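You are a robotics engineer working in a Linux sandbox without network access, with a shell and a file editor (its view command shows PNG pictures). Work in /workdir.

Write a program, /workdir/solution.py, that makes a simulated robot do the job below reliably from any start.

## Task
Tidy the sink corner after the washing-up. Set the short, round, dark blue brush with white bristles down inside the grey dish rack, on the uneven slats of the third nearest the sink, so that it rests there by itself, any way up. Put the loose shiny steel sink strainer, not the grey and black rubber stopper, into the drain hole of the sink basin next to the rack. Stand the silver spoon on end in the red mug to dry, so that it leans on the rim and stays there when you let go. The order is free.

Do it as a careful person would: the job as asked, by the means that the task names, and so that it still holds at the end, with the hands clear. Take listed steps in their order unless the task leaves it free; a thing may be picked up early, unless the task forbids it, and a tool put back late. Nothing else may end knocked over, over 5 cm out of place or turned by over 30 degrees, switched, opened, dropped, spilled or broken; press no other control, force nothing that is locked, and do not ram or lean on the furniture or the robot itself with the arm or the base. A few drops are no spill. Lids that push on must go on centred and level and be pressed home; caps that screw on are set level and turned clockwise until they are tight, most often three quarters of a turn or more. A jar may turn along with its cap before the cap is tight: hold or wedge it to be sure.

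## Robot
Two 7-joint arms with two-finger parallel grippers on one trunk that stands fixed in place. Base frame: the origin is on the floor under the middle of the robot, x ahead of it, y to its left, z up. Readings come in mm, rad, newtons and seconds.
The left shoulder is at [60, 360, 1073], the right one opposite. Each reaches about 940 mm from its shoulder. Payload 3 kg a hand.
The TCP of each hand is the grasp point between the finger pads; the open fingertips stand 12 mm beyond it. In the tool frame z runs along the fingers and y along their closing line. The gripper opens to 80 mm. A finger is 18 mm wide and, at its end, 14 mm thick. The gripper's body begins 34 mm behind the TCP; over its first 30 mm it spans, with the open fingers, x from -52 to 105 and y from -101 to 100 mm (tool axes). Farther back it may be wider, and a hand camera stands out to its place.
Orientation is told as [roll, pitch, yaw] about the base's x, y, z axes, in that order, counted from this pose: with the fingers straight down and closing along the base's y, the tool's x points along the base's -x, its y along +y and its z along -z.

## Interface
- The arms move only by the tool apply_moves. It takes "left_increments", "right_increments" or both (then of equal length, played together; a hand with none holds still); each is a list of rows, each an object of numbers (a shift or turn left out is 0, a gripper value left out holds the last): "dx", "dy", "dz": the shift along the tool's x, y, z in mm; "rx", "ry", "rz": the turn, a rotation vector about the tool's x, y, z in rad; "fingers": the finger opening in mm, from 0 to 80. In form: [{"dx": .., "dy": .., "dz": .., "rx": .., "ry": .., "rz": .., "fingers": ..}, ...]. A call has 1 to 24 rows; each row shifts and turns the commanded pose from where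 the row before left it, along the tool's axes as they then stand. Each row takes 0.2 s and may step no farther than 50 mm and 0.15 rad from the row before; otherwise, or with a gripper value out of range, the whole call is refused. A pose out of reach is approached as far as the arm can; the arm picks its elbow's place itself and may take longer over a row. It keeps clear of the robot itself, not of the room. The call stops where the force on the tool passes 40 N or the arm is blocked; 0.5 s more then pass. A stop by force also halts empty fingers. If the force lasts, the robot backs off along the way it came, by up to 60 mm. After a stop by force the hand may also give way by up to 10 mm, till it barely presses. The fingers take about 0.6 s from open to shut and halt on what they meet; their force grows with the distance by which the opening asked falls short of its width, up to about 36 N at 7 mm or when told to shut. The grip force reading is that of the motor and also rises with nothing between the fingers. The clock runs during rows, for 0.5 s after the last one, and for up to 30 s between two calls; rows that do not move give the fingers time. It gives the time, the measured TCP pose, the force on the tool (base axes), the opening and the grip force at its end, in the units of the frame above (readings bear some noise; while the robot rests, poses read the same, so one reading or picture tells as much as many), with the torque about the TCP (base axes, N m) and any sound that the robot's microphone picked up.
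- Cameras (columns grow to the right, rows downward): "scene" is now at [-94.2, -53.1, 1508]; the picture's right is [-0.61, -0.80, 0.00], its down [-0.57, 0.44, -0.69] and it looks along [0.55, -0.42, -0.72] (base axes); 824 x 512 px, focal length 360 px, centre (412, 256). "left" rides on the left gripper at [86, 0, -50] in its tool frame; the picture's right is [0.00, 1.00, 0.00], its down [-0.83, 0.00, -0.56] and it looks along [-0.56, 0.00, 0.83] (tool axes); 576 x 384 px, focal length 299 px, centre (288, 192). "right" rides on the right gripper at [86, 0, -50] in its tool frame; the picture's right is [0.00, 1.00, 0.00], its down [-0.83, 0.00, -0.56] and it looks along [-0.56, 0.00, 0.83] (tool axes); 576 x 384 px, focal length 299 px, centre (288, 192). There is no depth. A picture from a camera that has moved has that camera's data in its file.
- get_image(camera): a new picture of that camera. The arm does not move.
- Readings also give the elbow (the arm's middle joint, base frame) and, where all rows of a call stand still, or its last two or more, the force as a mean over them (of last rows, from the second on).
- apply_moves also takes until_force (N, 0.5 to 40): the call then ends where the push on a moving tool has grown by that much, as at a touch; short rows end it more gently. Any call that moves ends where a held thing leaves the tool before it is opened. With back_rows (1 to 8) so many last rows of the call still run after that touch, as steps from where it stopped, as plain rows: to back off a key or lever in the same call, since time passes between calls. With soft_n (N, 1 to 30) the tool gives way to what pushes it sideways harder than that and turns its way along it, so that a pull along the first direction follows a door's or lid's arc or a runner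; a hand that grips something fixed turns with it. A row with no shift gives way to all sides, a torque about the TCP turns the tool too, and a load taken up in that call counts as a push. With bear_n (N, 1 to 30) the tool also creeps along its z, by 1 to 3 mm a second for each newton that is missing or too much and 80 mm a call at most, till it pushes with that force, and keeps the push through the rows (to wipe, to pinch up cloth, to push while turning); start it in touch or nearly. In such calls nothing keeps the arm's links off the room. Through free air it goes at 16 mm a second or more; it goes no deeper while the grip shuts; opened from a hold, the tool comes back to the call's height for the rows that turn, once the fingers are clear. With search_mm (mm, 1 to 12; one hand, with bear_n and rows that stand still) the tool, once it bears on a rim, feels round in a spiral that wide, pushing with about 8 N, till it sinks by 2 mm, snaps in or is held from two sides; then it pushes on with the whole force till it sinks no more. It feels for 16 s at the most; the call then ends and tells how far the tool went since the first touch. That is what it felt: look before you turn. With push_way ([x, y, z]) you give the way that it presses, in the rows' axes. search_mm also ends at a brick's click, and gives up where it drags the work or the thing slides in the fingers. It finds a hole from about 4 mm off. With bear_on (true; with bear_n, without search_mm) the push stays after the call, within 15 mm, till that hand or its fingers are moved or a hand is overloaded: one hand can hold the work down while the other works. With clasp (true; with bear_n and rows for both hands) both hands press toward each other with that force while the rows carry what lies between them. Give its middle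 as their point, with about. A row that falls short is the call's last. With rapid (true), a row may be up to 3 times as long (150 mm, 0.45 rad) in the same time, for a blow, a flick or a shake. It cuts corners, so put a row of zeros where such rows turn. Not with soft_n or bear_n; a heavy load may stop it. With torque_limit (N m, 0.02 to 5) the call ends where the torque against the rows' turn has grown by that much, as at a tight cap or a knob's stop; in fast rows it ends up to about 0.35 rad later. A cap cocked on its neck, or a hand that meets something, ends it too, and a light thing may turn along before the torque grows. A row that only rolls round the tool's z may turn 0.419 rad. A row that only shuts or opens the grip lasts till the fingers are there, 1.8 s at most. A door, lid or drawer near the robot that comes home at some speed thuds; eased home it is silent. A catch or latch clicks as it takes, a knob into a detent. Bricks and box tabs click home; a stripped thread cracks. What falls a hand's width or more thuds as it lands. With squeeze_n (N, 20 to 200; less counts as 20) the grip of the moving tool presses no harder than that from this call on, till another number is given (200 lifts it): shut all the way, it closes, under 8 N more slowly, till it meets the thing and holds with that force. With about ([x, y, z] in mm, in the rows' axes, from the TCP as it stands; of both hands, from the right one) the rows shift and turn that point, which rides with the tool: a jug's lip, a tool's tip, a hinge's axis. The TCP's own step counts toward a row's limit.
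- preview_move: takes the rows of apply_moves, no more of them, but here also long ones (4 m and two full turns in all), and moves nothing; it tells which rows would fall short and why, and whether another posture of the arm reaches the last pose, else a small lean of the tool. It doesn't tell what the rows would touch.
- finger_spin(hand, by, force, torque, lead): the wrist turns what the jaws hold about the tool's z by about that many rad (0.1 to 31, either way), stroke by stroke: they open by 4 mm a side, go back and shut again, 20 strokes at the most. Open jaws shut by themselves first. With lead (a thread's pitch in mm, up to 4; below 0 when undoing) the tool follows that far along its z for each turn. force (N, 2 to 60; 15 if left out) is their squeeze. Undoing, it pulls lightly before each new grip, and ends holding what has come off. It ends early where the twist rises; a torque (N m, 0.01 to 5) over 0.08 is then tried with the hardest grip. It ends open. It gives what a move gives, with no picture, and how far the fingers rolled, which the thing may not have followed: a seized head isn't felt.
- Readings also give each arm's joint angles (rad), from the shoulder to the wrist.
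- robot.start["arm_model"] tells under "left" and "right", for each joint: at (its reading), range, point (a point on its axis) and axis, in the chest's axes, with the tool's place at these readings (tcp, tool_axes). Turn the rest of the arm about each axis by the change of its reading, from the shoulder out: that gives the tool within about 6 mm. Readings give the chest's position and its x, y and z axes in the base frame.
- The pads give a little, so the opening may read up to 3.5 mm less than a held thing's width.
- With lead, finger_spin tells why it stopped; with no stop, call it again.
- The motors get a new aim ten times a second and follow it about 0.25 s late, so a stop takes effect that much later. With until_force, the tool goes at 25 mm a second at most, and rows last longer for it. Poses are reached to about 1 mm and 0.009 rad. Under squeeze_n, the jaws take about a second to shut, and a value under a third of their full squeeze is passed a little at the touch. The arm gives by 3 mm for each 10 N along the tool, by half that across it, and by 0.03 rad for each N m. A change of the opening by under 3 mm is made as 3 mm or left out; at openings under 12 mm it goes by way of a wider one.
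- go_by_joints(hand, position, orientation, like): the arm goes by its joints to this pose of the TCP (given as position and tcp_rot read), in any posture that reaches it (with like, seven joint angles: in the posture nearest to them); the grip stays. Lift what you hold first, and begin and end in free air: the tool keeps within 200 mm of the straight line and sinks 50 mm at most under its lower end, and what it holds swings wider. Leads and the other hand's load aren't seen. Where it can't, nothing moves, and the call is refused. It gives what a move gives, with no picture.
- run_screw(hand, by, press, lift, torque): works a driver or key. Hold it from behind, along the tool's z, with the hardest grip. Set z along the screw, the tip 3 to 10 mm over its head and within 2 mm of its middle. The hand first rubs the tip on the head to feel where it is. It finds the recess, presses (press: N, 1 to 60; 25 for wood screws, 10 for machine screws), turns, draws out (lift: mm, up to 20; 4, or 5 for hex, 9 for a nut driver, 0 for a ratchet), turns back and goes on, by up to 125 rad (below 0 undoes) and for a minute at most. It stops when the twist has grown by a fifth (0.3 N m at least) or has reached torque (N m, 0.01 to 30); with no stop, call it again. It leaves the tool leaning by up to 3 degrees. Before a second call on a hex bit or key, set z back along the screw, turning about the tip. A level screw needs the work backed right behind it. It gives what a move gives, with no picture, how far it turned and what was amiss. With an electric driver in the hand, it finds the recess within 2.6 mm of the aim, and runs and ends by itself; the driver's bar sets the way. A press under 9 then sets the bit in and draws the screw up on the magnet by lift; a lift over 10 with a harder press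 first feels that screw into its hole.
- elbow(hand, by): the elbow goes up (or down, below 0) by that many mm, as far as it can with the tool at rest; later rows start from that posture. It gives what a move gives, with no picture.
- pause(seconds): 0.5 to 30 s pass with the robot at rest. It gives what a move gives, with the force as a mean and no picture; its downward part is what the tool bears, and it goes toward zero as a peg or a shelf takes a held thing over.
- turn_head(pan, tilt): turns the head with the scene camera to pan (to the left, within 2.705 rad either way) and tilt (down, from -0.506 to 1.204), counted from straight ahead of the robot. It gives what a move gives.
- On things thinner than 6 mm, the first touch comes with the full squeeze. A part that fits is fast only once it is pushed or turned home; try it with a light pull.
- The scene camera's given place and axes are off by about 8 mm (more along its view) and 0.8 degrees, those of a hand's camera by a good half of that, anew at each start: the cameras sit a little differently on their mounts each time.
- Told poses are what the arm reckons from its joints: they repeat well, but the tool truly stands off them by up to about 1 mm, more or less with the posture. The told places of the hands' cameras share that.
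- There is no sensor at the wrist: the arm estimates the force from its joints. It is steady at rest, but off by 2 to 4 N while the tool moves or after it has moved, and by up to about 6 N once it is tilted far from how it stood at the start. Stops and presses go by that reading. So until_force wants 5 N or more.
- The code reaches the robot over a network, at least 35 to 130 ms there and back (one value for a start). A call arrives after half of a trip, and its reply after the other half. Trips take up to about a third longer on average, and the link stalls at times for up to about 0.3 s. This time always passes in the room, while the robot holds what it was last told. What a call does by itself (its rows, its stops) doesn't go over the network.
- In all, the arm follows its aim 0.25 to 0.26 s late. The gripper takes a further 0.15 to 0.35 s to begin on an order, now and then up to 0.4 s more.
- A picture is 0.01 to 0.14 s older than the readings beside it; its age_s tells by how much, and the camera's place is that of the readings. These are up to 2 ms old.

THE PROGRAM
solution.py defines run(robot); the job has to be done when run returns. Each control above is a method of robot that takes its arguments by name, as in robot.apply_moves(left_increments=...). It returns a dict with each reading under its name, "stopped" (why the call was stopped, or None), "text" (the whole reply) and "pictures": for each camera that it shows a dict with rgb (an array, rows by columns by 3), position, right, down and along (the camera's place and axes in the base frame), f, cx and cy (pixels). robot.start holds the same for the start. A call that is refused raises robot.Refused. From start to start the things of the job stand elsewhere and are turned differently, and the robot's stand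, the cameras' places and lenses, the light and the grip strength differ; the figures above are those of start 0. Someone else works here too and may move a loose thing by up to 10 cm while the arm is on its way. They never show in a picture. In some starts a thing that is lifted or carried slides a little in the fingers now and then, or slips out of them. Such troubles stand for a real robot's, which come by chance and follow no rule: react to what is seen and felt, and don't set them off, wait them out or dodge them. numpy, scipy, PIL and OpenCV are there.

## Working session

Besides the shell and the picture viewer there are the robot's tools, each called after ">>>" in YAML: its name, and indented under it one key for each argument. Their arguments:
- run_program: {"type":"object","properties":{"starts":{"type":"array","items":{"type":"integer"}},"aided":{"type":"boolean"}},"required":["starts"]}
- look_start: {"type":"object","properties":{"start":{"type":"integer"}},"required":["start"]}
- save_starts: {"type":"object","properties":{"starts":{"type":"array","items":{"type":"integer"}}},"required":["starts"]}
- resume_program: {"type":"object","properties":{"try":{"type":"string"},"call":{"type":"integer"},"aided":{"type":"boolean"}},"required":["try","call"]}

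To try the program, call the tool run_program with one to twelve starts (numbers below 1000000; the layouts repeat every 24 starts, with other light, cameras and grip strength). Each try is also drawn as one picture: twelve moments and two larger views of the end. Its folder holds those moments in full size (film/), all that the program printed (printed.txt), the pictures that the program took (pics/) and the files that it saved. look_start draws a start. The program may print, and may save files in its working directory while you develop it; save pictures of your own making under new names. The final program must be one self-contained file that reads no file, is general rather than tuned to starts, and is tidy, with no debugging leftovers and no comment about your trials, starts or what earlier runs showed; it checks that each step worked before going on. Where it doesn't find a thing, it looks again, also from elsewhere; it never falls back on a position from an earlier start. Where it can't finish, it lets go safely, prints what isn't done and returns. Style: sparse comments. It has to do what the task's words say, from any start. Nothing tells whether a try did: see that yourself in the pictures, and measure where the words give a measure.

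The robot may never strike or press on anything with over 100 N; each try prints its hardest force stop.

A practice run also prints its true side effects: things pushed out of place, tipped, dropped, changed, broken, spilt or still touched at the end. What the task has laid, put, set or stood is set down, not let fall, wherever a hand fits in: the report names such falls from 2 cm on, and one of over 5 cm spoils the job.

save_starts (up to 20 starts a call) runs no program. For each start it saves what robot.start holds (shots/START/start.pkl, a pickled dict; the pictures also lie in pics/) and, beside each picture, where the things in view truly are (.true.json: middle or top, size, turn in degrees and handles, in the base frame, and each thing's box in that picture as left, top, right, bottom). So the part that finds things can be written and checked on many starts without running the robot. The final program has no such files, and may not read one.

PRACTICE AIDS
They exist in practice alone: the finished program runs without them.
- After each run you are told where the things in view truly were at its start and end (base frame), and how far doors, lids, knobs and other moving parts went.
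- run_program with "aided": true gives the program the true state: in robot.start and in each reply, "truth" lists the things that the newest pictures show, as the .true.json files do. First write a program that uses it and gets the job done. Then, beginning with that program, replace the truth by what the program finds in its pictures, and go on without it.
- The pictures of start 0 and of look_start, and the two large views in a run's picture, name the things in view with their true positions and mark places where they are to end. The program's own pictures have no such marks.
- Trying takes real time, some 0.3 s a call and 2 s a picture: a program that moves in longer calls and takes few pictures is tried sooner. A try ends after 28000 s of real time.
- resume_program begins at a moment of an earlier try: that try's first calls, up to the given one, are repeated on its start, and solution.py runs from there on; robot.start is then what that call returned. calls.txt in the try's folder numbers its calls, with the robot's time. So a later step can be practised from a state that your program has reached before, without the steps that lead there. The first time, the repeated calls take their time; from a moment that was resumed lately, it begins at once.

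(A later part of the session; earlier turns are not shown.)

>>> run_program:
  starts: [114,116,119]
  aided: true

```text
start 114: the program crashed; ended at 121 s after 71 calls; force stops 0; side effects: dessert spoon is still touched; picture: runs/030_start114/film.png
truly, at the start (base frame, mm): palm brush middle [917.0, -352.0, 958.0], turned -6.0 degrees; dish rack top [769.0, -36.0, 941.0], turned -90.0 degrees; basket strainer middle [921.0, -445.0, 951.0], turned -89.0 degrees; basket drain hole top [659.0, -399.0, 728.0], turned -90.0 degrees; spoon middle [481.0, 79.0, 919.0], turned 60.0 degrees; red mug top [446.0, -117.0, 917.0], turned 35.0 degrees; mug middle [461.0, -107.0, 957.0], turned 35.0 degrees; pull-down spray head middle [736.0, -419.0, 1147.0], slid to -0.0 (shut 0.0, open 75.0)
truly, at the end (base frame, mm): palm brush middle [917.0, -352.0, 958.0], turned -6.0 degrees; dish rack top [769.0, -36.0, 941.0], turned -90.0 degrees; basket strainer middle [921.0, -445.0, 951.0], turned -89.0 degrees; basket drain hole top [659.0, -399.0, 728.0], turned -90.0 degrees; spoon middle [474.0, 96.0, 965.0], turned 62.0 degrees; red mug top [446.0, -117.0, 917.0], turned 35.0 degrees; mug middle [461.0, -107.0, 957.0], turned 35.0 degrees; tea towel middle [581.0, 375.0, 913.0], its own corners [[455.0, 465.0, 911.0], [453.0, 459.0, 913.0], [463.0, 460.0, 914.0], [464.0, 463.0, 916.0]], 26% lying open; dish rack middle [789.0, 64.0, 979.0], turned -90.0 degrees
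truly, parts that move: pull-down spray head slides from 0 (shut) to 75 (open) mm: -0 at the start, -0 to -0 on the way, -0 at the end; tap spout turns from -45 (shut) to 48 (open) degrees: -45.1 at the start, -45.1 to -45.1 on the way, -45.1 at the end; brush soap button slides from 0 (shut) to 6 (open) mm: -0 at the start, -0 to -0 on the way, -0 at the end; tap lever turns from 0 (shut) to 42 (open) degrees: -0 at the start, -0 to -0 on the way, -0 at the end; tap heat knob turns from 0 (shut) to 90 (open) degrees: -0 at the start, -0 to -0 on the way, -0 at the end; pan cupboard door turns from 0 (shut) to 108 (open) degrees: 0 at the start, 0 to 0 on the way, 0 at the end
Traceback (most recent call last):
  File "solution.py", line 1728, in run
    try: _run(robot)
         ~~~~^^^^^^^
  File "solution.py", line 1641, in run
    if not job.load and job.attempt(step):
                        ~~~~~~~~~~~^^^^^^
  File "solution.py", line 1622, in attempt
    if step():
       ~~~~^^
  File "solution.py", line 1565, in spoon
    self.pick(SPOON, grasp)
    ~~~~~~~~~^^^^^^^^^^^^^^
  File "solution.py", line 1463, in pick
    self.check_load()
    ~~~~~~~~~~~~~~~^^
  File "solution.py", line 1677, in g
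    try: r=f(*a,**k)
           ~^^^^^^^^
  File "solution.py", line 1429, in check_load
    fit = max((refine(thing.held_shape, pictures, guess, play, (1, 0.6, 0.4), pinch)
  File "solution.py", line 1429, in <genexpr>
    fit = max((refine(thing.held_shape, pictures, guess, play, (1, 0.6, 0.4), pinch)
               ~~~~~~^^^^^^^^^^^^^^^^^^^^^^^^^^^^^^^^^^^^^^^^^^^^^^^^^^^^^^^^^^^^^^^
  File "solution.py", line 1681, in g
    after(r,time.process_time()-t,*a,**k); return r
    ~~~~~^^^^^^^^^^^^^^^^^^^^^^^^^^^^^^^^
TypeError: a_refine() takes 7 positional arguments but 8 were given

start 116: the program crashed; ended at 193 s after 112 calls; force stops 0; side effects: dessert spoon is still touched; picture: runs/030_start116/film.png
truly, at the start (base frame, mm): palm brush middle [767.0, -301.0, 958.0], turned -6.0 degrees; dish rack top [619.0, 14.0, 941.0], turned -90.0 degrees; basket strainer middle [771.0, -395.0, 951.0], turned -89.0 degrees; basket drain hole top [509.0, -349.0, 728.0], turned -90.0 degrees; spoon middle [305.0, 212.0, 919.0], turned 82.0 degrees; pull-down spray head middle [586.0, -369.0, 1147.0], slid to -0.0 (shut 0.0, open 75.0); tap spout middle [691.0, -471.0, 1252.0], turned to -45.1 degrees (shut -45.0, open 48.0); dish rack middle [639.0, 115.0, 979.0], turned -90.0 degrees; rack cutlery cup middle [812.0, -8.0, 969.0], turned -90.0 degrees; brush soap button middle [772.0, -254.0, 957.0], slid to -0.0 (shut 0.0, open 6.0); mug middle [291.0, -49.0, 957.0], turned 76.0 degrees; disposer stopper middle [742.0, -176.0, 930.0], turned -90.0 degrees
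truly, at the end (base frame, mm): palm brush middle [767.0, -301.0, 958.0], turned -6.0 degrees; basket strainer middle [771.0, -395.0, 951.0], turned -89.0 degrees; spoon middle [268.0, 188.0, 964.0], turned 86.0 degrees; mug middle [291.0, -49.0, 957.0], turned 76.0 degrees; tea towel middle [431.0, 425.0, 913.0], its own corners [[305.0, 515.0, 911.0], [303.0, 509.0, 913.0], [313.0, 510.0, 914.0], [314.0, 513.0, 916.0]], 26% lying open; dish rack middle [639.0, 115.0, 979.0], turned -90.0 degrees
truly, parts that move: pull-down spray head slides from 0 (shut) to 75 (open) mm: -0 at the start, -0 to -0 on the way, -0 at the end; tap spout turns from -45 (shut) to 48 (open) degrees: -45.1 at the start, -45.1 to -45.1 on the way, -45.1 at the end; brush soap button slides from 0 (shut) to 6 (open) mm: -0 at the start, -0 to -0 on the way, -0 at the end; tap lever turns from 0 (shut) to 42 (open) degrees: -0 at the start, -0 to -0 on the way, -0 at the end; tap heat knob turns from 0 (shut) to 90 (open) degrees: -0 at the start, -0 to -0 on the way, -0 at the end; pan cupboard door turns from 0 (shut) to 108 (open) degrees: 0 at the start, 0 to 0 on the way, 0 at the end
spoon: the spoon is not where it was
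Traceback (most recent call last):
  File "solution.py", line 1728, in run
    try: _run(robot)
         ~~~~^^^^^^^
  File "solution.py", line 1641, in run
    if not job.load and job.attempt(step):
                        ~~~~~~~~~~~^^^^^^
  File "solution.py", line 1622, in attempt
    if step():
       ~~~~^^
  File "solution.py", line 1565, in spoon
    self.pick(SPOON, grasp)
    ~~~~~~~~~^^^^^^^^^^^^^^
  File "solution.py", line 1463, in pick
    self.check_load()
    ~~~~~~~~~~~~~~~^^
  File "solution.py", line 1677, in g
    try: r=f(*a,**k)
           ~^^^^^^^^
  File "solution.py", line 1429, in check_load
    fit = max((refine(thing.held_shape, pictures, guess, play, (1, 0.6, 0.4), pinch)
  File "solution.py", line 1429, in <genexpr>
    fit = max((refine(thing.held_shape, pictures, guess, play, (1, 0.6, 0.4), pinch)
               ~~~~~~^^^^^^^^^^^^^^^^^^^^^^^^^^^^^^^^^^^^^^^^^^^^^^^^^^^^^^^^^^^^^^^
  File "solution.py", line 1681, in g
    after(r,time.process_time()-t,*a,**k); return r
    ~~~~~^^^^^^^^^^^^^^^^^^^^^^^^^^^^^^^^
TypeError: a_refine() takes 7 positional arguments but 8 were given

start 119: the program crashed; ended at 139 s after 82 calls; force stops 0; side effects: dessert spoon is still touched; picture: runs/030_start119/film.png
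truly, at the start (base frame, mm): palm brush middle [817.0, -152.0, 958.0], turned -6.0 degrees; dish rack top [669.0, 164.0, 941.0], turned -90.0 degrees; basket strainer middle [821.0, -245.0, 951.0], turned -89.0 degrees; basket drain hole top [559.0, -199.0, 728.0], turned -90.0 degrees; spoon middle [343.0, 261.0, 919.0], turned 178.0 degrees; dish rack middle [689.0, 264.0, 979.0], turned -90.0 degrees; mug middle [376.0, 94.0, 957.0], turned 168.0 degrees; rack cutlery cup middle [862.0, 142.0, 969.0], turned -90.0 degrees; pull-down spray head middle [636.0, -219.0, 1147.0], slid to -0.0 (shut 0.0, open 75.0)
truly, at the end (base frame, mm): palm brush middle [817.0, -152.0, 958.0], turned -6.0 degrees; dish rack top [669.0, 164.0, 941.0], turned -90.0 degrees; spoon middle [334.0, 252.0, 965.0], turned 178.0 degrees; mug middle [376.0, 94.0, 957.0], turned 168.0 degrees; tea towel middle [481.0, 575.0, 913.0], its own corners [[355.0, 665.0, 911.0], [353.0, 659.0, 913.0], [363.0, 660.0, 914.0], [364.0, 663.0, 916.0]], 26% lying open; dish rack middle [689.0, 264.0, 979.0], turned -90.0 degrees
truly, parts that move: pull-down spray head slides from 0 (shut) to 75 (open) mm: -0 at the start, -0 to -0 on the way, -0 at the end; tap spout turns from -45 (shut) to 48 (open) degrees: -45.1 at the start, -45.1 to -45.1 on the way, -45.1 at the end; tap lever turns from 0 (shut) to 42 (open) degrees: -0 at the start, -0 to -0 on the way, -0 at the end; tap heat knob turns from 0 (shut) to 90 (open) degrees: -0 at the start, -0 to -0 on the way, -0 at the end; brush soap button slides from 0 (shut) to 6 (open) mm: -0 at the start, -0 to -0 on the way, -0 at the end; pan cupboard door turns from 0 (shut) to 108 (open) degrees: 0 at the start, 0 to 0 on the way, 0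 at the end
Traceback (most recent call last):
  File "solution.py", line 1728, in run
    try: _run(robot)
         ~~~~^^^^^^^
  File "solution.py", line 1641, in run
    if not job.load and job.attempt(step):
                        ~~~~~~~~~~~^^^^^^
  File "solution.py", line 1622, in attempt
    if step():
       ~~~~^^
  File "solution.py", line 1565, in spoon
    self.pick(SPOON, grasp)
    ~~~~~~~~~^^^^^^^^^^^^^^
  File "solution.py", line 1463, in pick
    self.check_load()
    ~~~~~~~~~~~~~~~^^
  File "solution.py", line 1677, in g
    try: r=f(*a,**k)
           ~^^^^^^^^
  File "solution.py", line 1429, in check_load
    fit = max((refine(thing.held_shape, pictures, guess, play, (1, 0.6, 0.4), pinch)
  File "solution.py", line 1429, in <genexpr>
    fit = max((refine(thing.held_shape, pictures, guess, play, (1, 0.6, 0.4), pinch)
               ~~~~~~^^^^^^^^^^^^^^^^^^^^^^^^^^^^^^^^^^^^^^^^^^^^^^^^^^^^^^^^^^^^^^^
  File "solution.py", line 1681, in g
    after(r,time.process_time()-t,*a,**k); return r
    ~~~~~^^^^^^^^^^^^^^^^^^^^^^^^^^^^^^^^
TypeError: a_refine() takes 7 positional arguments but 8 were given
```

```bash
cd /workdir && ls && cat devlog.py && cat build.py && cat inject_spoon.py inject_drop.py && wc -l src/*.py
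```

```text
__pycache__
aid.py
aid2.py
build.py
cal.py
dev.py
devlog.py
e_all.py
e_pick.py
ed.py
final.py
geo.py
inject_drop.py
inject_spoon.py
kin.py
layouts.pkl
lg.py
lib.py
m1.py
m2.py
m3.py
mont.py
off.py
ov.py
pics
rep.py
runs
s1.py
s2.py
sheet.py
shots
solution.py
src
src_019
src_029b
src_aided
start0
t1.py
t10.py
t11.py
t12.py
t13.py
t14.py
t15.py
t2.py
t20.py
t21.py
t22.py
t23.py
t24.py
t25.py
t26.py
t27.py
t28.py
t29.py
t3.py
t30.py
t31.py
t32.py
t33.py
t34.py
t35.py
t36.py
t37.py
t38.py
t39.py
t4.py
t40.py
t41.py
t42.py
t43.py
t44.py
t45.py
t46.py
t47.py
t48.py
t49.py
t5.py
t6.py
t7.py
t8.py
t9.py
tab.py
tomo.py
tomo2.py
tomo3.py
tomo4.py
v2.py
vt.py

# ---- development logging
import pickle,time,traceback
np.set_printoptions(suppress=True,precision=1,linewidth=170)
LOG=[]; HOPS=[]; TR={}; J=[]; OUT=open('dev.txt','w')
def say(*a): print(f"{J[0].body.state['t']:.0f}" if J else '',*a,file=OUT,flush=True)
NAMES={'brush':'palm brush','strainer':'basket strainer','spoon':'spoon','mug':'mug','stopper':'disposer stopper'}
def true(th):
    name=NAMES[th.name]
    if name not in TR: return None
    t=TR[name]; C=np.array(t['centre'])
    if name=='palm brush':
        a=heading(t['yaw']-90) if 60<t['tilt']<120 else UP*(-1 if t['tilt']<60 else 1)
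        bt=TR.get('brush soap button')
        if bt and 40<np.linalg.norm(C-bt['centre'])<55: a=unit(C-bt['centre'])
        return Pose(C,aim(UP,a))
    if name=='basket strainer': return Pose(C,aim(UP,unit(np.array(t['handles'][0])-C)))
    if name=='mug': return Pose(C-18.5*heading(t['yaw']),turn(UP,t['yaw']))
    if name=='spoon':
        x=unit(C-t['handles'][0]); return Pose(C,aim(np.array([1.,0,0]),x))
    return Pose(C,np.eye(3))
def err(th,p):
    T=true(th)
    if T is None: return ''
    k=0 if th in (SPOON,MUG) else 2
    return f"err {p.at-T.at} {angle(p.rot[:,k],T.rot[:,k]):.0f}d"
def wrap(owner,name,after):
    f=getattr(owner,name) if not isinstance(owner,dict) else owner[name]
    def g(*a,**k):
        t=time.process_time()
        try: r=f(*a,**k)
        except Trouble as e:
            if name in('call','confirm','check_grip','route','move'): say('TROUBLE',name,str(e)[:160],'w',J[0].arm and J[0].body.width(J[0].arm))
            raise
        after(r,time.process_time()-t,*a,**k); return r
    g.__name__=name
    if isinstance(owner,dict): owner[name]=g
    else: setattr(owner,name,g)
def truth(r):
    if 'truth' in r: TR.update({t['name']+('' if 'centre' in t else '_top'):t for t in r['truth']})
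def a_call(r,t,s,control,**k):
    truth(r)
    if control=='go_by_joints':
        q=np.array(r[k['hand']+'_joint angles']); HOPS.append((s.state['t'],k['like'],q))
        if np.abs(q-k['like']).max()>0.15 and abs(q[1])>.2 or np.abs(q-k['like'])[[1,3,4,5,6]].max()>.14: say('DEVIATES',np.round(k['like'],2).tolist(),np.round(q-k['like'],2).tolist())
    if 'leant' in r.get('text',''): say('LEANT',[l for l in r['text'].splitlines() if 'leant' in l])
    if r.get('stopped') and 'until_force' not in k: say('stopped',control,r['stopped'][:150])
wrap(Body,'call',a_call)
def a_pic(r,t,s,cam):
    st=[f.name for f in traceback.extract_stack() if f.name not in('g','picture','view','views','run','attempt','<module>','_run')][-4:]
    r.index=len(LOG)
    LOG.append(dict(tag=' '.join(st[:-1]),cam=cam,pic=r.data,mount=s.mounts.get(cam,np.zeros(6)),known=dict(TR),state={k:v for k,v in s.body.state.items() if k.startswith(('left_','right_','t')) and k not in('truth','text')},load=J[0].load and (J[0].load.thing.name,tuple(J[0].load.held)),places={t.name:tuple(p[:2]) for t,p in J[0].places.items()},drain=J[0].room and J[0].room.drain))
wrap(Eyes,'picture',a_pic)
wrap(Eyes,'calibrate',lambda r,t,s,arm:say('mount',arm.side,len(r),s.mounts[arm.side]))
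wrap(Job,'find_kitchen',lambda r,t,s:say('kitchen',s.room.drain))
def a_search(r,t,shape,P,*a,**k):
    for n in ('KITCHEN','DRAIN','RACK'):
        if shape is globals()[n+'_SHAPE']: say(n,[p.index for p in P],r[0].at,round(r[0].score,2),[round(float(f.score),2) for f in r if np.linalg.norm(f.at-r[0].at)>(40 if n[0]=='K' else 8)][:1],f'{t:.1f}s')
wrap(globals(),'search',a_search)
wrap(Job,'seek',lambda r,t,s,th,P,m,h:say('seek',th.name,[p.index for p in P],(r.at-s.room.drain).round(),'tilt',angle(r.rot[:,2],UP).round(),round(r.score,2),err(th,r),f'{t:.1f}s'))
def a_refine(r,t,shape,P,pose,spread,reaches):
    if tuple(reaches)==(1.5,.8): say('  confirm',P[0].index,round(r.score,2),np.linalg.norm(r.at-pose.at).round(1))
wrap(globals(),'refine',a_refine)
for n in ('confirm','check_grip'): wrap(Job,n,lambda *a,**k:0)
wrap(Body,'move',lambda *a,**k:0)
def a_route(r,t,s,arm,goal):
    if r[1].min()<15 or t>3: say('  ROUTE',r[1][[0,-1]],r[1].min().round(),f'{t:.1f}s')
wrap(Body,'route',a_route)
for n in ('brush_grasp','brush_set_down','strainer_grasp','strainer_set_down','spoon_grasp','spoon_set_down','spoon_in_the_open','pin_grasp','strainer_tip_back'):
    wrap(globals(),n,lambda r,t,b,arm,*a,n=n,**k:say(' ',n,arm.side[0],*((r.x[:4],'gap',round(r.gap,1),'cost',round(r.cost,1)) if r else ['NONE']),k or ''))
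def a_load(r,t,s):
    th,h=s.load.thing,s.load.held; p,R=s.body.pose(s.arm); say('  load',len(LOG)-1,'CHANGED' if r else '',h.at,'w',s.body.width(s.arm),err(th,Pose(p+R@h.at,R@h.rot)) if th.loose else '')
wrap(Job,'check_load',a_load)
wrap(Job,'lower',lambda r,t,s,*a:say('  lowered',round(r,1),'w',s.body.width(s.arm)))
wrap(Job,'feel_for_hole',lambda r,t,s,plan:say('  FELT',s.body.pose(s.arm)[0]-plan.poses[0][0]))
wrap(Job,'mug_seen_by_head',lambda r,t,s,P:say('  head',P.index,r.at-s.places[MUG].at,round(r.score,2)))
_init=Job.__init__
def init(s,robot): _init(s,robot); J[:]=[s]; truth(robot.start)
Job.__init__=init
_run=run
def run(robot):
    try: _run(robot)
    finally:
        say('end'); pickle.dump(dict(log=LOG,hops=HOPS,D=J[0].room and J[0].room.drain),open('log.pkl','wb'))
import sys
src=''.join(open(f'/workdir/src/{f}.py').read() for f in ('a_motion','b_vision','things','c_job','d_job'))
open('/workdir/final.py','w').write(src)
if len(sys.argv)>1 and sys.argv[1]=='dev': src+=open('/workdir/devlog.py').read()
for extra in sys.argv[2:]: src+=open(f'/workdir/inject_{extra}.py').read()
open('/workdir/solution.py','w').write(src)
print([i+1 for i,l in enumerate(open('/workdir/final.py')) if len(l)>121], len(src.splitlines()))
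Job.brush=lambda s:True; Job.strainer=lambda s:True
FORCE=[(20,-25,27),(15,5,-32),(-55,52,0),(10,-45,-15),(20,0,0)]
_best=Job.best_spoon_grasp
def best(s,spoon,mug):
    while FORCE:
        f=FORCE.pop(0); opts=[]
        for sg in (1,-1):
          for arm,flip in itertools.product(s.body.arms.values(),(1,-1)):
            ch=s.body.choose
            s.body.choose=lambda arm,b,*a,**k:ch(arm,[(v-1,v+1) for v in (f[0],f[1],f[2]*sg)],*a,**k)
            g=spoon_grasp(s.body,arm,spoon,flip,True); del s.body.choose
            if g:
                p,rot=g.poses[0]; d=spoon_in_the_open(s.body,arm,Pose(rot.T@(spoon.at-p),rot.T@spoon.rot),g)
                if d: opts.append((g.cost+d.cost,g,d))
        if opts:
            o=min(opts,key=lambda o:o[0]); say('FORCED',o[1].arm.side,o[1].x,round(o[1].cost),o[2].x,round(o[2].cost)); return o[1:]
    return _best(s,spoon,mug)
Job.best_spoon_grasp=best
Job.brush=lambda s:True; Job.spoon=lambda s:True
import os
DROPS=[4]; R2=np.random.default_rng(int(time.time()*1000)%2**31)
_str=Job.strainer
def drop(s):
    body,arm,held=s.body,s.arm,s.load.held
    tgt=s.room.drain+[R2.uniform(-60,130),R2.uniform(-60,100),R2.uniform(880,960)]; want=R2.uniform(30,130)
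    def build(x):
        yaw,lean,roll=x.T[:3]; rot=turn(UP,yaw)@turn([0,1,0],lean)@turn(UP,roll)@TOOL_DOWN
        return (tgt+x[:,3:]-rot@held.at)[:,None],rot[:,None],((angle(rot@held.rot[:,2],UP)-want)/10)**2+(x[:,3:]**2).sum(1)/900
    plan=body.choose(arm,[(-180,180),(0,85),(-180,180),(-50,50),(-50,50),(-50,50)],build,80,margin=25)
    if plan is None: return
    body.travel(arm,plan.q); s.check_grip(); p,rot=body.pose(arm)
    say('DROP from',p+rot@held.at-s.room.drain,angle(rot@held.rot[:,2],UP).round())
    body.grip(arm,80); body.call('pause',seconds=3); body.grip(arm,0); s.check_grip()
def strainer(s):
    if not s.load and DROPS[0]>0:
        pose=s.find(STRAINER); t=TR['basket strainer']; say('RESTS',np.array(t['centre'])-s.room.drain,t['tilt'],'fit',pose.at-s.room.drain,angle(pose.rot[:,2],UP).round(),round(pose.score,2))
        if pose.rot[2,2]>-0.5:
            s.pick(STRAINER,strainer_grasp(s.body,s.arm,pose)); DROPS[0]-=1; drop(s); return False
    return _str(s)
Job.strainer=strainer
_att=Job.attempt
Job.attempt=lambda s,step:_att(s,step) or (not s.load and _att(s,step))
  479 src/a_motion.py
  335 src/b_vision.py
  195 src/c_job.py
  499 src/d_job.py
  138 src/things.py
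    9 src/things_aid.py
 1655 total
```

```bash
cd /workdir && cat src/a_motion.py
```

```text
"""Tidy the sink corner: brush into the rack, strainer into the drain, spoon into the mug."""
import contextlib
import functools
import itertools
from collections import namedtuple
from dataclasses import dataclass

import cv2
import numpy as np
from scipy.optimize import least_squares, minimize
from scipy.spatial.transform import Rotation

UP = np.array([0.0, 0.0, 1.0])
TOOL_DOWN = np.diag([-1.0, 1.0, -1.0])
CAMERA_AT = np.array([86.0, 0.0, -50.0])
CAMERA_ALONG = np.array([-0.56, 0.0, 0.83])

# Heights of the kitchen's surfaces in mm.
COUNTER_Z = 910.0
DECK_Z = 914.0
MAT_Z = 929.0
SLATS_Z = 941.0
BASIN_Z = 757.0
DRAIN_Z = 745.0
MUG_FLOOR_Z = 917.0

rng = np.random.default_rng(1)


class Trouble(Exception):
    """A step did not go as planned."""


class NotFound(Trouble):
    """A thing was seen nowhere."""


class OutOfSight(Trouble):
    """No hand can bring its camera to look at a place."""


# ---------------------------------------------------------------- geometry

def unit(v):
    v = np.asarray(v, float)
    return v / np.maximum(np.linalg.norm(v, axis=-1, keepdims=True), 1e-9)


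def dot(a, b):
    return np.sum(a * b, axis=-1)


def flat(v):
    return np.asarray(v, float) * [1, 1, 0]


def angle(a, b):
    return np.degrees(np.arccos(np.clip(dot(unit(a), unit(b)), -1, 1)))


def heading(yaw, tilt=90.0):
    """Unit vector that leans from the vertical by tilt toward yaw (degrees)."""
    yaw, tilt = np.broadcast_arrays(np.radians(yaw), np.radians(tilt))
    return np.stack([np.sin(tilt) * np.cos(yaw), np.sin(tilt) * np.sin(yaw), np.cos(tilt)], -1)


def turn(axis, degrees):
    vector = unit(axis) * np.radians(degrees)[..., None]
    return Rotation.from_rotvec(vector).as_matrix()


def apply(matrix, v):
    return np.einsum("...ij,...j->...i", matrix, v)


def across(v, axis):
    """Unit vector along the part of v that is square to axis."""
    return unit(v - dot(v, axis)[..., None] * axis)


def square(z, y):
    """Axes with that y, and with z as nearly as it allows."""
    z = across(z, y)
    return np.stack([np.cross(y, z), y, z], -1)


def aim(a, b):
    """Smallest rotation that takes direction a to direction b."""
    return turn(np.cross(a, b) + [1e-9, 0, 0], angle(a, b))


def box_gap(points, low, high, rounding=0.0):
    low, high = np.array(low, np.float32), np.array(high, np.float32)
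    d = [np.abs(c - (a + b) / 2) - ((b - a) / 2 - rounding) for c, a, b in zip(points, low, high)]
    outside = np.sqrt(sum(np.maximum(c, 0) ** 2 for c in d))
    return outside + np.minimum(np.maximum(np.maximum(d[0], d[1]), d[2]), 0) - rounding


def rod_gap(points, a, b, radius):
    a = np.array(a, np.float32)
    d = np.array(b, np.float32) - a
    rel = [c - o for c, o in zip(points, a)]
    t = np.clip(sum(c * k for c, k in zip(rel, d)) / max(float(d @ d), 1e-6), 0, 1)
    return np.sqrt(sum((c - t * k) ** 2 for c, k in zip(rel, d))) - radius


def drum_gap(points, middle, axis, radius, half_length):
    rel = [c - np.float32(o) for c, o in zip(points, middle)]
    along = np.abs(sum(c * np.float32(k) for c, k in zip(rel, axis)))
    side = np.sqrt(np.maximum(sum(c * c for c in rel) - along ** 2, 0)) - radius
    end = along - half_length
    return np.hypot(np.maximum(side, 0), np.maximum(end, 0)) + np.minimum(np.maximum(side, end), 0)


class Room:
    """Obstacles; the fixed ones are measured from the middle of the drain."""

    def __init__(self, drain):
        self.drain = flat(drain)
        self.rack = self.drain + [105, 461, 0]
        self.spout = 135.0
        self.things = {}

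    def tap(self, spout=None):
        out = heading(self.spout if spout is None else spout)
        foot = self.drain + [243, -189, 0]
        arc = [foot + out * 112 * (1 - np.cos(t)) + UP * (1224 + 112 * np.sin(t))
               for t in np.linspace(0, 2.95, 7)]
        line = [foot + UP * 925, foot + UP * 1060] + arc + [foot + out * 245 + UP * 1108]
        return list(zip(line, line[1:], [25] + [15] * 7 + [19]))

    def gap(self, points, ignore=()):
        """Distance from each point to the nearest obstacle."""
        world = np.moveaxis(points, -1, 0).astype(np.float32)
        p = [c - np.float32(o) for c, o in zip(world, self.drain)]
        hollow = -box_gap(p, (-194, -174, BASIN_Z), (182, 188, 2000), 50)
        above = p[2] - np.where(p[1] < 255, DECK_Z, COUNTER_Z).astype(np.float32)
        gaps = [np.where(hollow > 0, np.hypot(hollow, np.maximum(above, 0)), np.maximum(hollow, above)),
                343 - p[0],
                box_gap(p, (145, -520, 905), (310, 115, 922)),
                box_gap(p, (175, -520, 905), (305, 102, MAT_Z)),
                box_gap(p, (120, -700, 900), (345, -220, 1020)),
                box_gap(p, (-300, -2000, 900), (345, -650, 1160))]
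        r = [c - np.float32(o) for c, o in zip(world, self.rack)]
        inside = box_gap(r, (-150, -160, SLATS_Z), (146, 165, 2000))
        gaps += [np.maximum(box_gap(r, (-168, -195, 900), (170, 225, 1008)), -inside),
                 box_gap(r, (-58, -5, 900), (70, 170, 985)),
                 box_gap(r, (-135, -224, 998), (150, -190, 1016)),
                 box_gap(r, (160, -200, 900), (240, -40, 1048))]
        gaps += [rod_gap(world, *rod) for rod in self.tap()]
        gaps += [drum_gap(world, *drum) for name, drums in self.things.items() if name not in ignore
                 for drum in drums]
        return functools.reduce(np.minimum, gaps)

    def support(self, points):
        """Height of the surface that a thing rests on at each point."""
        x, y = np.moveaxis(points - self.drain, -1, 0)[:2]
        u, v = np.moveaxis(points - self.rack, -1, 0)[:2]
        return np.select([(x > 145) & (x < 310) & (y > -520) & (y < 115),
                          (x > -200) & (x < 190) & (np.abs(y) < 190),
                          (np.abs(u) < 160) & (np.abs(v) < 180),
                          (x > -242) & (x < 290) & (y < 250)],
                         [MAT_Z, BASIN_Z, SLATS_Z, DECK_Z], COUNTER_Z)

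    def over_top(self, points):
        """How far inside the counter's edges each point is."""
        p = points - self.drain
        return np.minimum(np.minimum(p[..., 0] + 294, 875 - p[..., 1]), p[..., 1] + 240)

    def off_towel(self, points):
        return box_gap(np.moveaxis(points - self.drain, -1, 0), (-204, 680, 0), (48, 864, 2000))


# ---------------------------------------------------------------- arms

HAND_BALLS = np.array(
    [(0, y, -52, 19) for y in np.linspace(-82, 82, 9)]
    + [(0, y, -88, 22) for y in np.linspace(-76, 76, 6)]
    + [(x, y, -43, 10) for x in (-8, 8) for y in (-90, 90)]
    + [(88, 0, -66, 21), (55, 0, -84, 13), (-39, 0, -57, 20), (-39, 0, -72, 20),
       (0, -72, -124, 24), (0, 72, -124, 24), (0, 0, -126, 48), (0, 0, -165, 52),
       (0, 0, -207, 54), (0, 0, -252, 56)], float)
FINGER_BALLS = np.array([(-4, 7, 4, 7), (4, 7, 4, 7), (0, 8, -7, 9), (0, 17, -24, 10)], float)
FOREARM_BALLS = [(330, 0, 62), (280, 0, 62), (235, 0, 62), (195, 15, 60), (160, 35, 56),
                 (120, 58, 50), (80, 70, 52), (40, 78, 54), (0, 80, 56), (0, 0, 58)]


class Arm:
    """Kinematics of one arm and a cover of balls round it, for many postures at once."""

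    def __init__(self, start, side):
        model = start["arm_model"][side]
        chest, axes = np.array(start["chest position"]), np.array(start["chest axes"])
        self.side = side
        self.zero = np.array(model["at"])
        self.low, self.high = np.array(model["range"]).T
        self.low[[0, 2]], self.high[[0, 2]] = -2.1, 2.1
        self.points = np.array(model["point"]) @ axes + chest
        self.axes = unit(np.array(model["axis"]) @ axes)
        self.tcp = np.array(model["tcp"]) @ axes + chest
        self.rot = Rotation.from_matrix((np.array(model["tool_axes"]) @ axes).T).as_matrix()
        self.skew = np.cross(np.eye(3), self.axes[:, None])
        self.shoulder, _, upper, elbow, wrist = self.points[:5]
        back = self.axes[4] * np.sign(self.axes[4] @ (elbow - wrist))
        inward = self.axes[5] * (1 if side == "right" else -1)
        balls = [(2, self.shoulder + (upper - self.shoulder) * k, 66) for k in (0.55, 0.8)]
        balls += [(3, elbow + self.axes[3] * k, 66) for k in (-45, 45)]
        balls += [(4, wrist + back * a + inward * b, r) for a, b, r in FOREARM_BALLS]
        balls += [(5, (wrist + self.tcp - 215 * self.rot[:, 2]) / 2, 58)]
        self.links, self.centres, self.radii = map(np.array, zip(*balls))
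        self.load = np.zeros((0, 4))

    def frames(self, q):
        d = (q - self.zero)[:, :, None, None]
        turns = np.eye(3) + np.sin(d) * self.skew + (1 - np.cos(d)) * (self.skew @ self.skew)
        shifts = self.points - apply(turns, self.points)
        for i in range(1, 7):
            shifts[:, i] = shifts[:, i - 1] + apply(turns[:, i - 1], shifts[:, i])
            turns[:, i] = turns[:, i - 1] @ turns[:, i]
        return turns, shifts, apply(turns[:, 6], self.tcp) + shifts[:, 6], turns[:, 6] @ self.rot

    def tool(self, q):
        return [v[0] for v in self.frames(q[None])[2:]]

    def solve(self, p, rot, q, steps):
        """Least-motion inverse kinematics, as the robot's own follows a row."""
        for step in range(steps + 1):
            turns, shifts, at, now = self.frames(q)
            error = np.hstack([(p - at) / 1000, Rotation.from_matrix(rot @ now.swapaxes(1, 2)).as_rotvec()])
            if step == steps:
                return q, np.abs(error * [1, 1, 1, 0.2, 0.2, 0.2]).max(1) < 6e-4
            axes = apply(turns, self.axes)
            levers = at[:, None] - apply(turns, self.points) - shifts
            jac = np.concatenate([np.cross(axes, levers) / 1000, axes], 2)
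            dq = (jac @ np.linalg.solve(jac.swapaxes(1, 2) @ jac + 1e-4 * np.eye(6), error[..., None]))[..., 0]
            dq *= np.minimum(1, 0.5 / np.maximum(np.abs(dq).max(1, keepdims=True), 1e-9))
            q = np.clip(q + dq, self.low, self.high)

    def balls(self, q, width, loaded=True):
        """Centres and radii: the links, then the hand, the fingers and the load."""
        turns, shifts, at, rot = self.frames(q)
        finger = FINGER_BALLS + [0, width / 2, 0, 0]
        own = np.vstack([HAND_BALLS, finger, finger * [1, -1, 1, 1], self.load[:None if loaded else 0]])
        links = apply(turns[:, self.links], self.centres) + shifts[:, self.links]
        hand = at[:, None] + own[:, :3] @ rot.swapaxes(1, 2)
        return np.concatenate([links, hand], 1), np.r_[self.radii, own[:, 3]]

    def strain(self, q):
        """Cost of coming near the joints' stops or the stretched arm."""
        room = np.minimum(q - self.low, self.high - q)
        return (np.maximum(0.22 - room, 0) ** 2).sum(1) * 500 + np.maximum(0.85 - q[:, 3], 0) ** 2 * 150

    def postures(self, p):
        """Random postures that point toward p."""
        n = len(p)
        q = rng.uniform([-0.5, -0.9, -1.5, 1.0, -1.2, 0.3, -3.2], [0.5, 1.1, 1.5, 2.7, 1.2, 2.0, 1.7], (n, 7))
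        way = p - self.shoulder
        q[:, 0] += np.arctan2(way[:, 1], way[:, 0]) * np.sign(self.axes[0, 2]) - 0.7 * q[:, 2]
        return np.clip(q, self.low, self.high)


Plan = namedtuple("Plan", "arm x poses q cost gap")
JOINT_SWEEP = np.array([1, 1, 1, 1, 0.6, 0.6, 0.4])
N_LINKS = len(FOREARM_BALLS) + 5
FINGERS = slice(N_LINKS + len(HAND_BALLS), N_LINKS + len(HAND_BALLS) + 2 * len(FINGER_BALLS))


class Body:
    """Plans and makes the robot's moves."""

    def __init__(self, robot):
        self.robot = robot
        self.state = dict(robot.start)
        self.arms = {side: Arm(robot.start, side) for side in ("right", "left")}
        self.room = None

    def call(self, control, **arguments):
        try:
            reply = getattr(self.robot, control)(**arguments)
        except self.robot.Refused as refusal:
            raise Trouble(f"{control} was refused: {refusal}") from None
        self.state.update(reply)
        return reply

    def joints(self, arm):
        return np.array(self.state[f"{arm.side}_joint angles"])

    def width(self, arm):
        return self.state[f"{arm.side}_gripper_width"]

    def pose(self, arm):
        rot = Rotation.from_euler("xyz", self.state[f"{arm.side}_tcp_rot"]).as_matrix() @ TOOL_DOWN
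        return np.array(self.state[f"{arm.side}_position"]), rot

    def other(self, arm):
        return self.arms["left" if arm.side == "right" else "right"]

    def gaps(self, arm, q, width, ignore=(), loaded=True):
        """Free room round each of the arm's balls, and their centres."""
        centres, radii = arm.balls(q, width, loaded)
        gaps = self.room.gap(centres, ignore) - radii
        points = np.moveaxis(centres, -1, 0).astype(np.float32)
        own = rod_gap(points[:, :, 8:], arm.shoulder - 400 * UP, arm.shoulder + 30 * UP, 105)
        gaps[:, 8:] = np.minimum(gaps[:, 8:], own - radii[8:])
        gaps = np.minimum(gaps, rod_gap(points, (-130, 0, 700), (-130, 0, 1520), 110) - radii)
        other = self.other(arm)
        theirs, sizes = other.balls(self.joints(other)[None], 80)
        near = [0, 2, 3, 5, 8, 10, 12, 13, N_LINKS + 1, N_LINKS + 7, FINGERS.start - 3, FINGERS.start - 1]
        theirs = np.vstack([theirs[0, near], other.shoulder, other.shoulder - 150 * UP])
        for centre, size in zip(theirs, np.r_[np.maximum(sizes[near], 60), 90, 90]):
            gaps = np.minimum(gaps, rod_gap(points, centre, centre, size + 30) - radii)
        return gaps, centres

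    def choose(self, arm, bounds, build, width, ignore=(), margin=12.0, touch=0.0, effort=5, stay=0.6,
               sights=()):
        """Search build's parameters and the arm's posture for the best chain of poses.

        build(x) gives positions, rotations and a cost; the chain runs from the pose that
        matters out into free air. touch is how much nearer than the hand the fingers may come;
        sights are lines of sight that the arm should stay out of.
        """
        low, high = np.array(bounds, float).T
        here = self.joints(arm)
        x = rng.uniform(low, high, (700, len(low)))
        q, best = None, None
        for step in range(effort):
            p, rot, cost = build(x)
            if q is None:
                q = arm.postures(p[:, 0])
                q[::3] = here
            q, ok = arm.solve(p[:, 0], rot[:, 0], q, 8 if step else 18)
            keep = np.flatnonzero(ok & np.isfinite(cost))
            if not len(keep):
                return best
            x, q, p, rot, cost = x[keep], q[keep], p[keep], rot[keep], cost[keep]
            outer, least = q, np.full(len(q), np.inf)
            for k in range(p.shape[1]):
                if k:
                    before = outer
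                    outer, ok = arm.solve(p[:, k], rot[:, k], outer, 3)
                    cost = cost + 500 * ~ok + 60 * np.maximum(np.abs(outer - before).max(1) - 0.35, 0)
                last = k == p.shape[1] - 1
                gaps, centres = self.gaps(arm, outer, width, () if last else ignore, loaded=last)
                if not last:
                    gaps[:, FINGERS] += touch
                gap = gaps.min(1)
                least = np.minimum(least, gap)
                cost = cost + arm.strain(outer) / p.shape[1]
            cost = cost + 20 * np.maximum(1 - least / margin, 0) ** 2 + 0.3 * np.maximum(25 - gap, 0)
            for sight in sights:
                cost = cost + 0.1 * np.maximum(-rod_gap(np.moveaxis(centres, -1, 0), *sight, 110).min(1), 0)
            cost = cost + stay * np.linalg.norm((outer - here) * [1, 1, 1, 1, 1, 1, 0.5], axis=1)
            order = np.argsort(cost)[:24]
            i = order[0]
            if least[i] > 0 and cost[i] < 300 and (best is None or cost[i] < best.cost):
                best = Plan(arm, x[i], list(zip(p[i], rot[i])), outer[i], cost[i], least[i])
            parents = order[(rng.random(220) ** 2 * len(order)).astype(int)]
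            spread = 0.72 ** step * rng.random((220, 1))
            x = np.clip(x[parents] + rng.normal(size=(220, len(low))) * (high - low) * 0.2 * spread, low, high)
            q = np.clip(q[parents] + rng.normal(size=(220, 7)) * 0.5 * spread, arm.low, arm.high)
        return best

    def hazard(self, arm, q):
        """How badly each posture crowds the room or lifts a load high or near the edge; also its least gap."""
        gaps, centres = self.gaps(arm, q, self.width(arm))
        cost = (np.maximum(38 - gaps, 0) ** 2).sum(1) / 100 + np.maximum(15 - gaps, 0).sum(1) * 3 + arm.strain(q)
        if len(arm.load):
            load = centres[:, FINGERS.stop:]
            cost += np.maximum((load[..., 2] - arm.load[:, 3]).min(1) - COUNTER_Z - 30, 0) / 12
            cost += (np.maximum(130 - self.room.over_top(load), 0) ** 2).mean(1) / 500
        return cost, gaps.min(1)

    def route(self, arm, goal):
        """A smooth, short and safe path through the joints' space, and the least gap at each of its postures."""
        t, orders = np.linspace(0, 1, 41)[:, None], np.arange(1, 7)
        straight = self.joints(arm) * (1 - t) + goal * t
        waves = np.sin(np.pi * t * orders) / orders
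        nudges = np.vstack([np.zeros(7), 0.004 * np.eye(7)])

        def rate(bends):
            path = straight + waves @ bends.reshape(-1, 7)
            probes = (path[1:] + path[:-1])[:, None] / 2 + nudges
            hazard = self.hazard(arm, probes.reshape(-1, 7))[0].reshape(-1, 8)
            steps = np.diff(path, axis=0) * JOINT_SWEEP
            length, here = np.linalg.norm(steps, axis=1, keepdims=True) + 1e-6, hazard[:, :1]
            slope = (waves[1:] + waves[:-1]).T @ ((hazard[:, 1:] - here) / 0.008 * length)
            slope += np.diff(waves, axis=0).T @ (steps * JOINT_SWEEP * (here / length + 80))
            return (here * length + 40 * length ** 2).sum(), slope.ravel()

        gap = self.hazard(arm, straight)[1]
        wanted = min(20, gap[0] - 4, gap[-1] - 4)
        best = (np.inf, straight, gap)
        if gap.min() > wanted + 15 and not len(arm.load):
            return straight, gap
        for trial, wide in enumerate(np.linspace(0, 1.2, 12)):
            pool = rng.normal(size=(40, 6, 7)) * wide * rng.random((40, 1, 1)) / orders[:, None] ** 2
            rough = self.hazard(arm, (straight + waves @ pool)[:, ::2].reshape(-1, 7))[0].reshape(40, -1).sum(1)
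            found = minimize(rate, pool[rough.argmin()].ravel(), jac=True, method="L-BFGS-B", options={"maxfun": 45})
            path = np.clip(straight + waves @ found.x.reshape(-1, 7), arm.low, arm.high)
            if found.fun < best[0]:
                best = found.fun, path, self.hazard(arm, path)[1]
            if best[2].min() > wanted and (trial > 2 or not len(arm.load)):
                break
        if best[2].min() < min(5, wanted):
            raise Trouble(f"no clear way for the {arm.side} arm")
        return best[1:]

    def hop(self, arm, q):
        p, rot = arm.tool(q)
        rpy = Rotation.from_matrix(rot @ TOOL_DOWN).as_euler("xyz")
        return self.call("go_by_joints", hand=arm.side, position=p.tolist(), orientation=rpy.tolist(),
                         like=q.tolist())["stopped"]

    def stages(self, arm, goal):
        """The fewest postures of a route with safe hops between them; hops are short where room is scarce."""
        path, gap = self.route(arm, goal)
        last = 0
        for k in range(2, len(path)):
            room = np.minimum(gap[last:k + 1], 110)
            chord = self.hazard(arm, np.linspace(path[last], path[k], len(room)))[1]
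            long = np.linalg.norm((path[k] - path[last]) * JOINT_SWEEP) ** 2 > max(room.min(), 8) / 150
            if long or (chord < np.minimum(0.85 * room - 1, 45)).any():
                last = k - 1
                yield path[last]
        yield goal

    def travel(self, arm, goal):
        """Go to a posture through free air; draw back from anything in the way."""
        for q in list(self.stages(arm, goal)):
            before = self.joints(arm)
            stopped = self.hop(arm, q)
            if stopped:
                if not len(arm.load) or self.width(arm) > 1:
                    self.hop(arm, before)
                raise Trouble(stopped)

    def move(self, arm, poses, step=30.0, touch=None):
        """Straight moves through the poses; with touch, tells whether that force ended them."""
        p, rot = self.pose(arm)
        rows = []
        for goal, goal_rot in poses:
            spin = Rotation.from_matrix(rot.T @ goal_rot).as_rotvec()
            n = int(max(np.linalg.norm(goal - p) / step, np.linalg.norm(spin) / min(step / 250, 0.14))) + 1
            for _ in range(n):
                rows.append(dict(zip(("dx", "dy", "dz", "rx", "ry", "rz"),
                                     (np.r_[rot.T @ (goal - p), spin] / n).tolist())))
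                rot = rot @ Rotation.from_rotvec(spin / n).as_matrix()
            p = goal
        options = {"until_force": touch} if touch else {}
        for first in range(0, len(rows), 24):
            reply = self.call("apply_moves", **{f"{arm.side}_increments": rows[first:first + 24]}, **options)
            if reply["stopped"]:
                if touch:
                    return True
                raise Trouble(reply["stopped"])
        return False

    def shift(self, arm, by, **options):
        p, rot = self.pose(arm)
        return self.move(arm, [(p + by, rot)], **options)

    def grip(self, arm, width, **options):
        rows = [{"fingers": float(np.clip(width, 0, 80))}, {}, {}]
        self.call("apply_moves", **{f"{arm.side}_increments": rows}, **options)
        return self.width(arm)

    @contextlib.contextmanager
    def close_in(self, plan, way_out=None):
        """Go to the free end of a plan's chain; whatever happens, come back out along that many of its poses."""
        self.travel(plan.arm, plan.q)
        try:
            yield
        finally:
            inmost = plan.poses[0][0]
            for _ in range(3):
                out = np.linalg.norm(self.pose(plan.arm)[0] - inmost) + 3
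                rest = [pose for pose in plan.poses[:way_out] if np.linalg.norm(pose[0] - inmost) > out]
                with contextlib.suppress(Trouble):
                    self.move(plan.arm, rest, 15)
```

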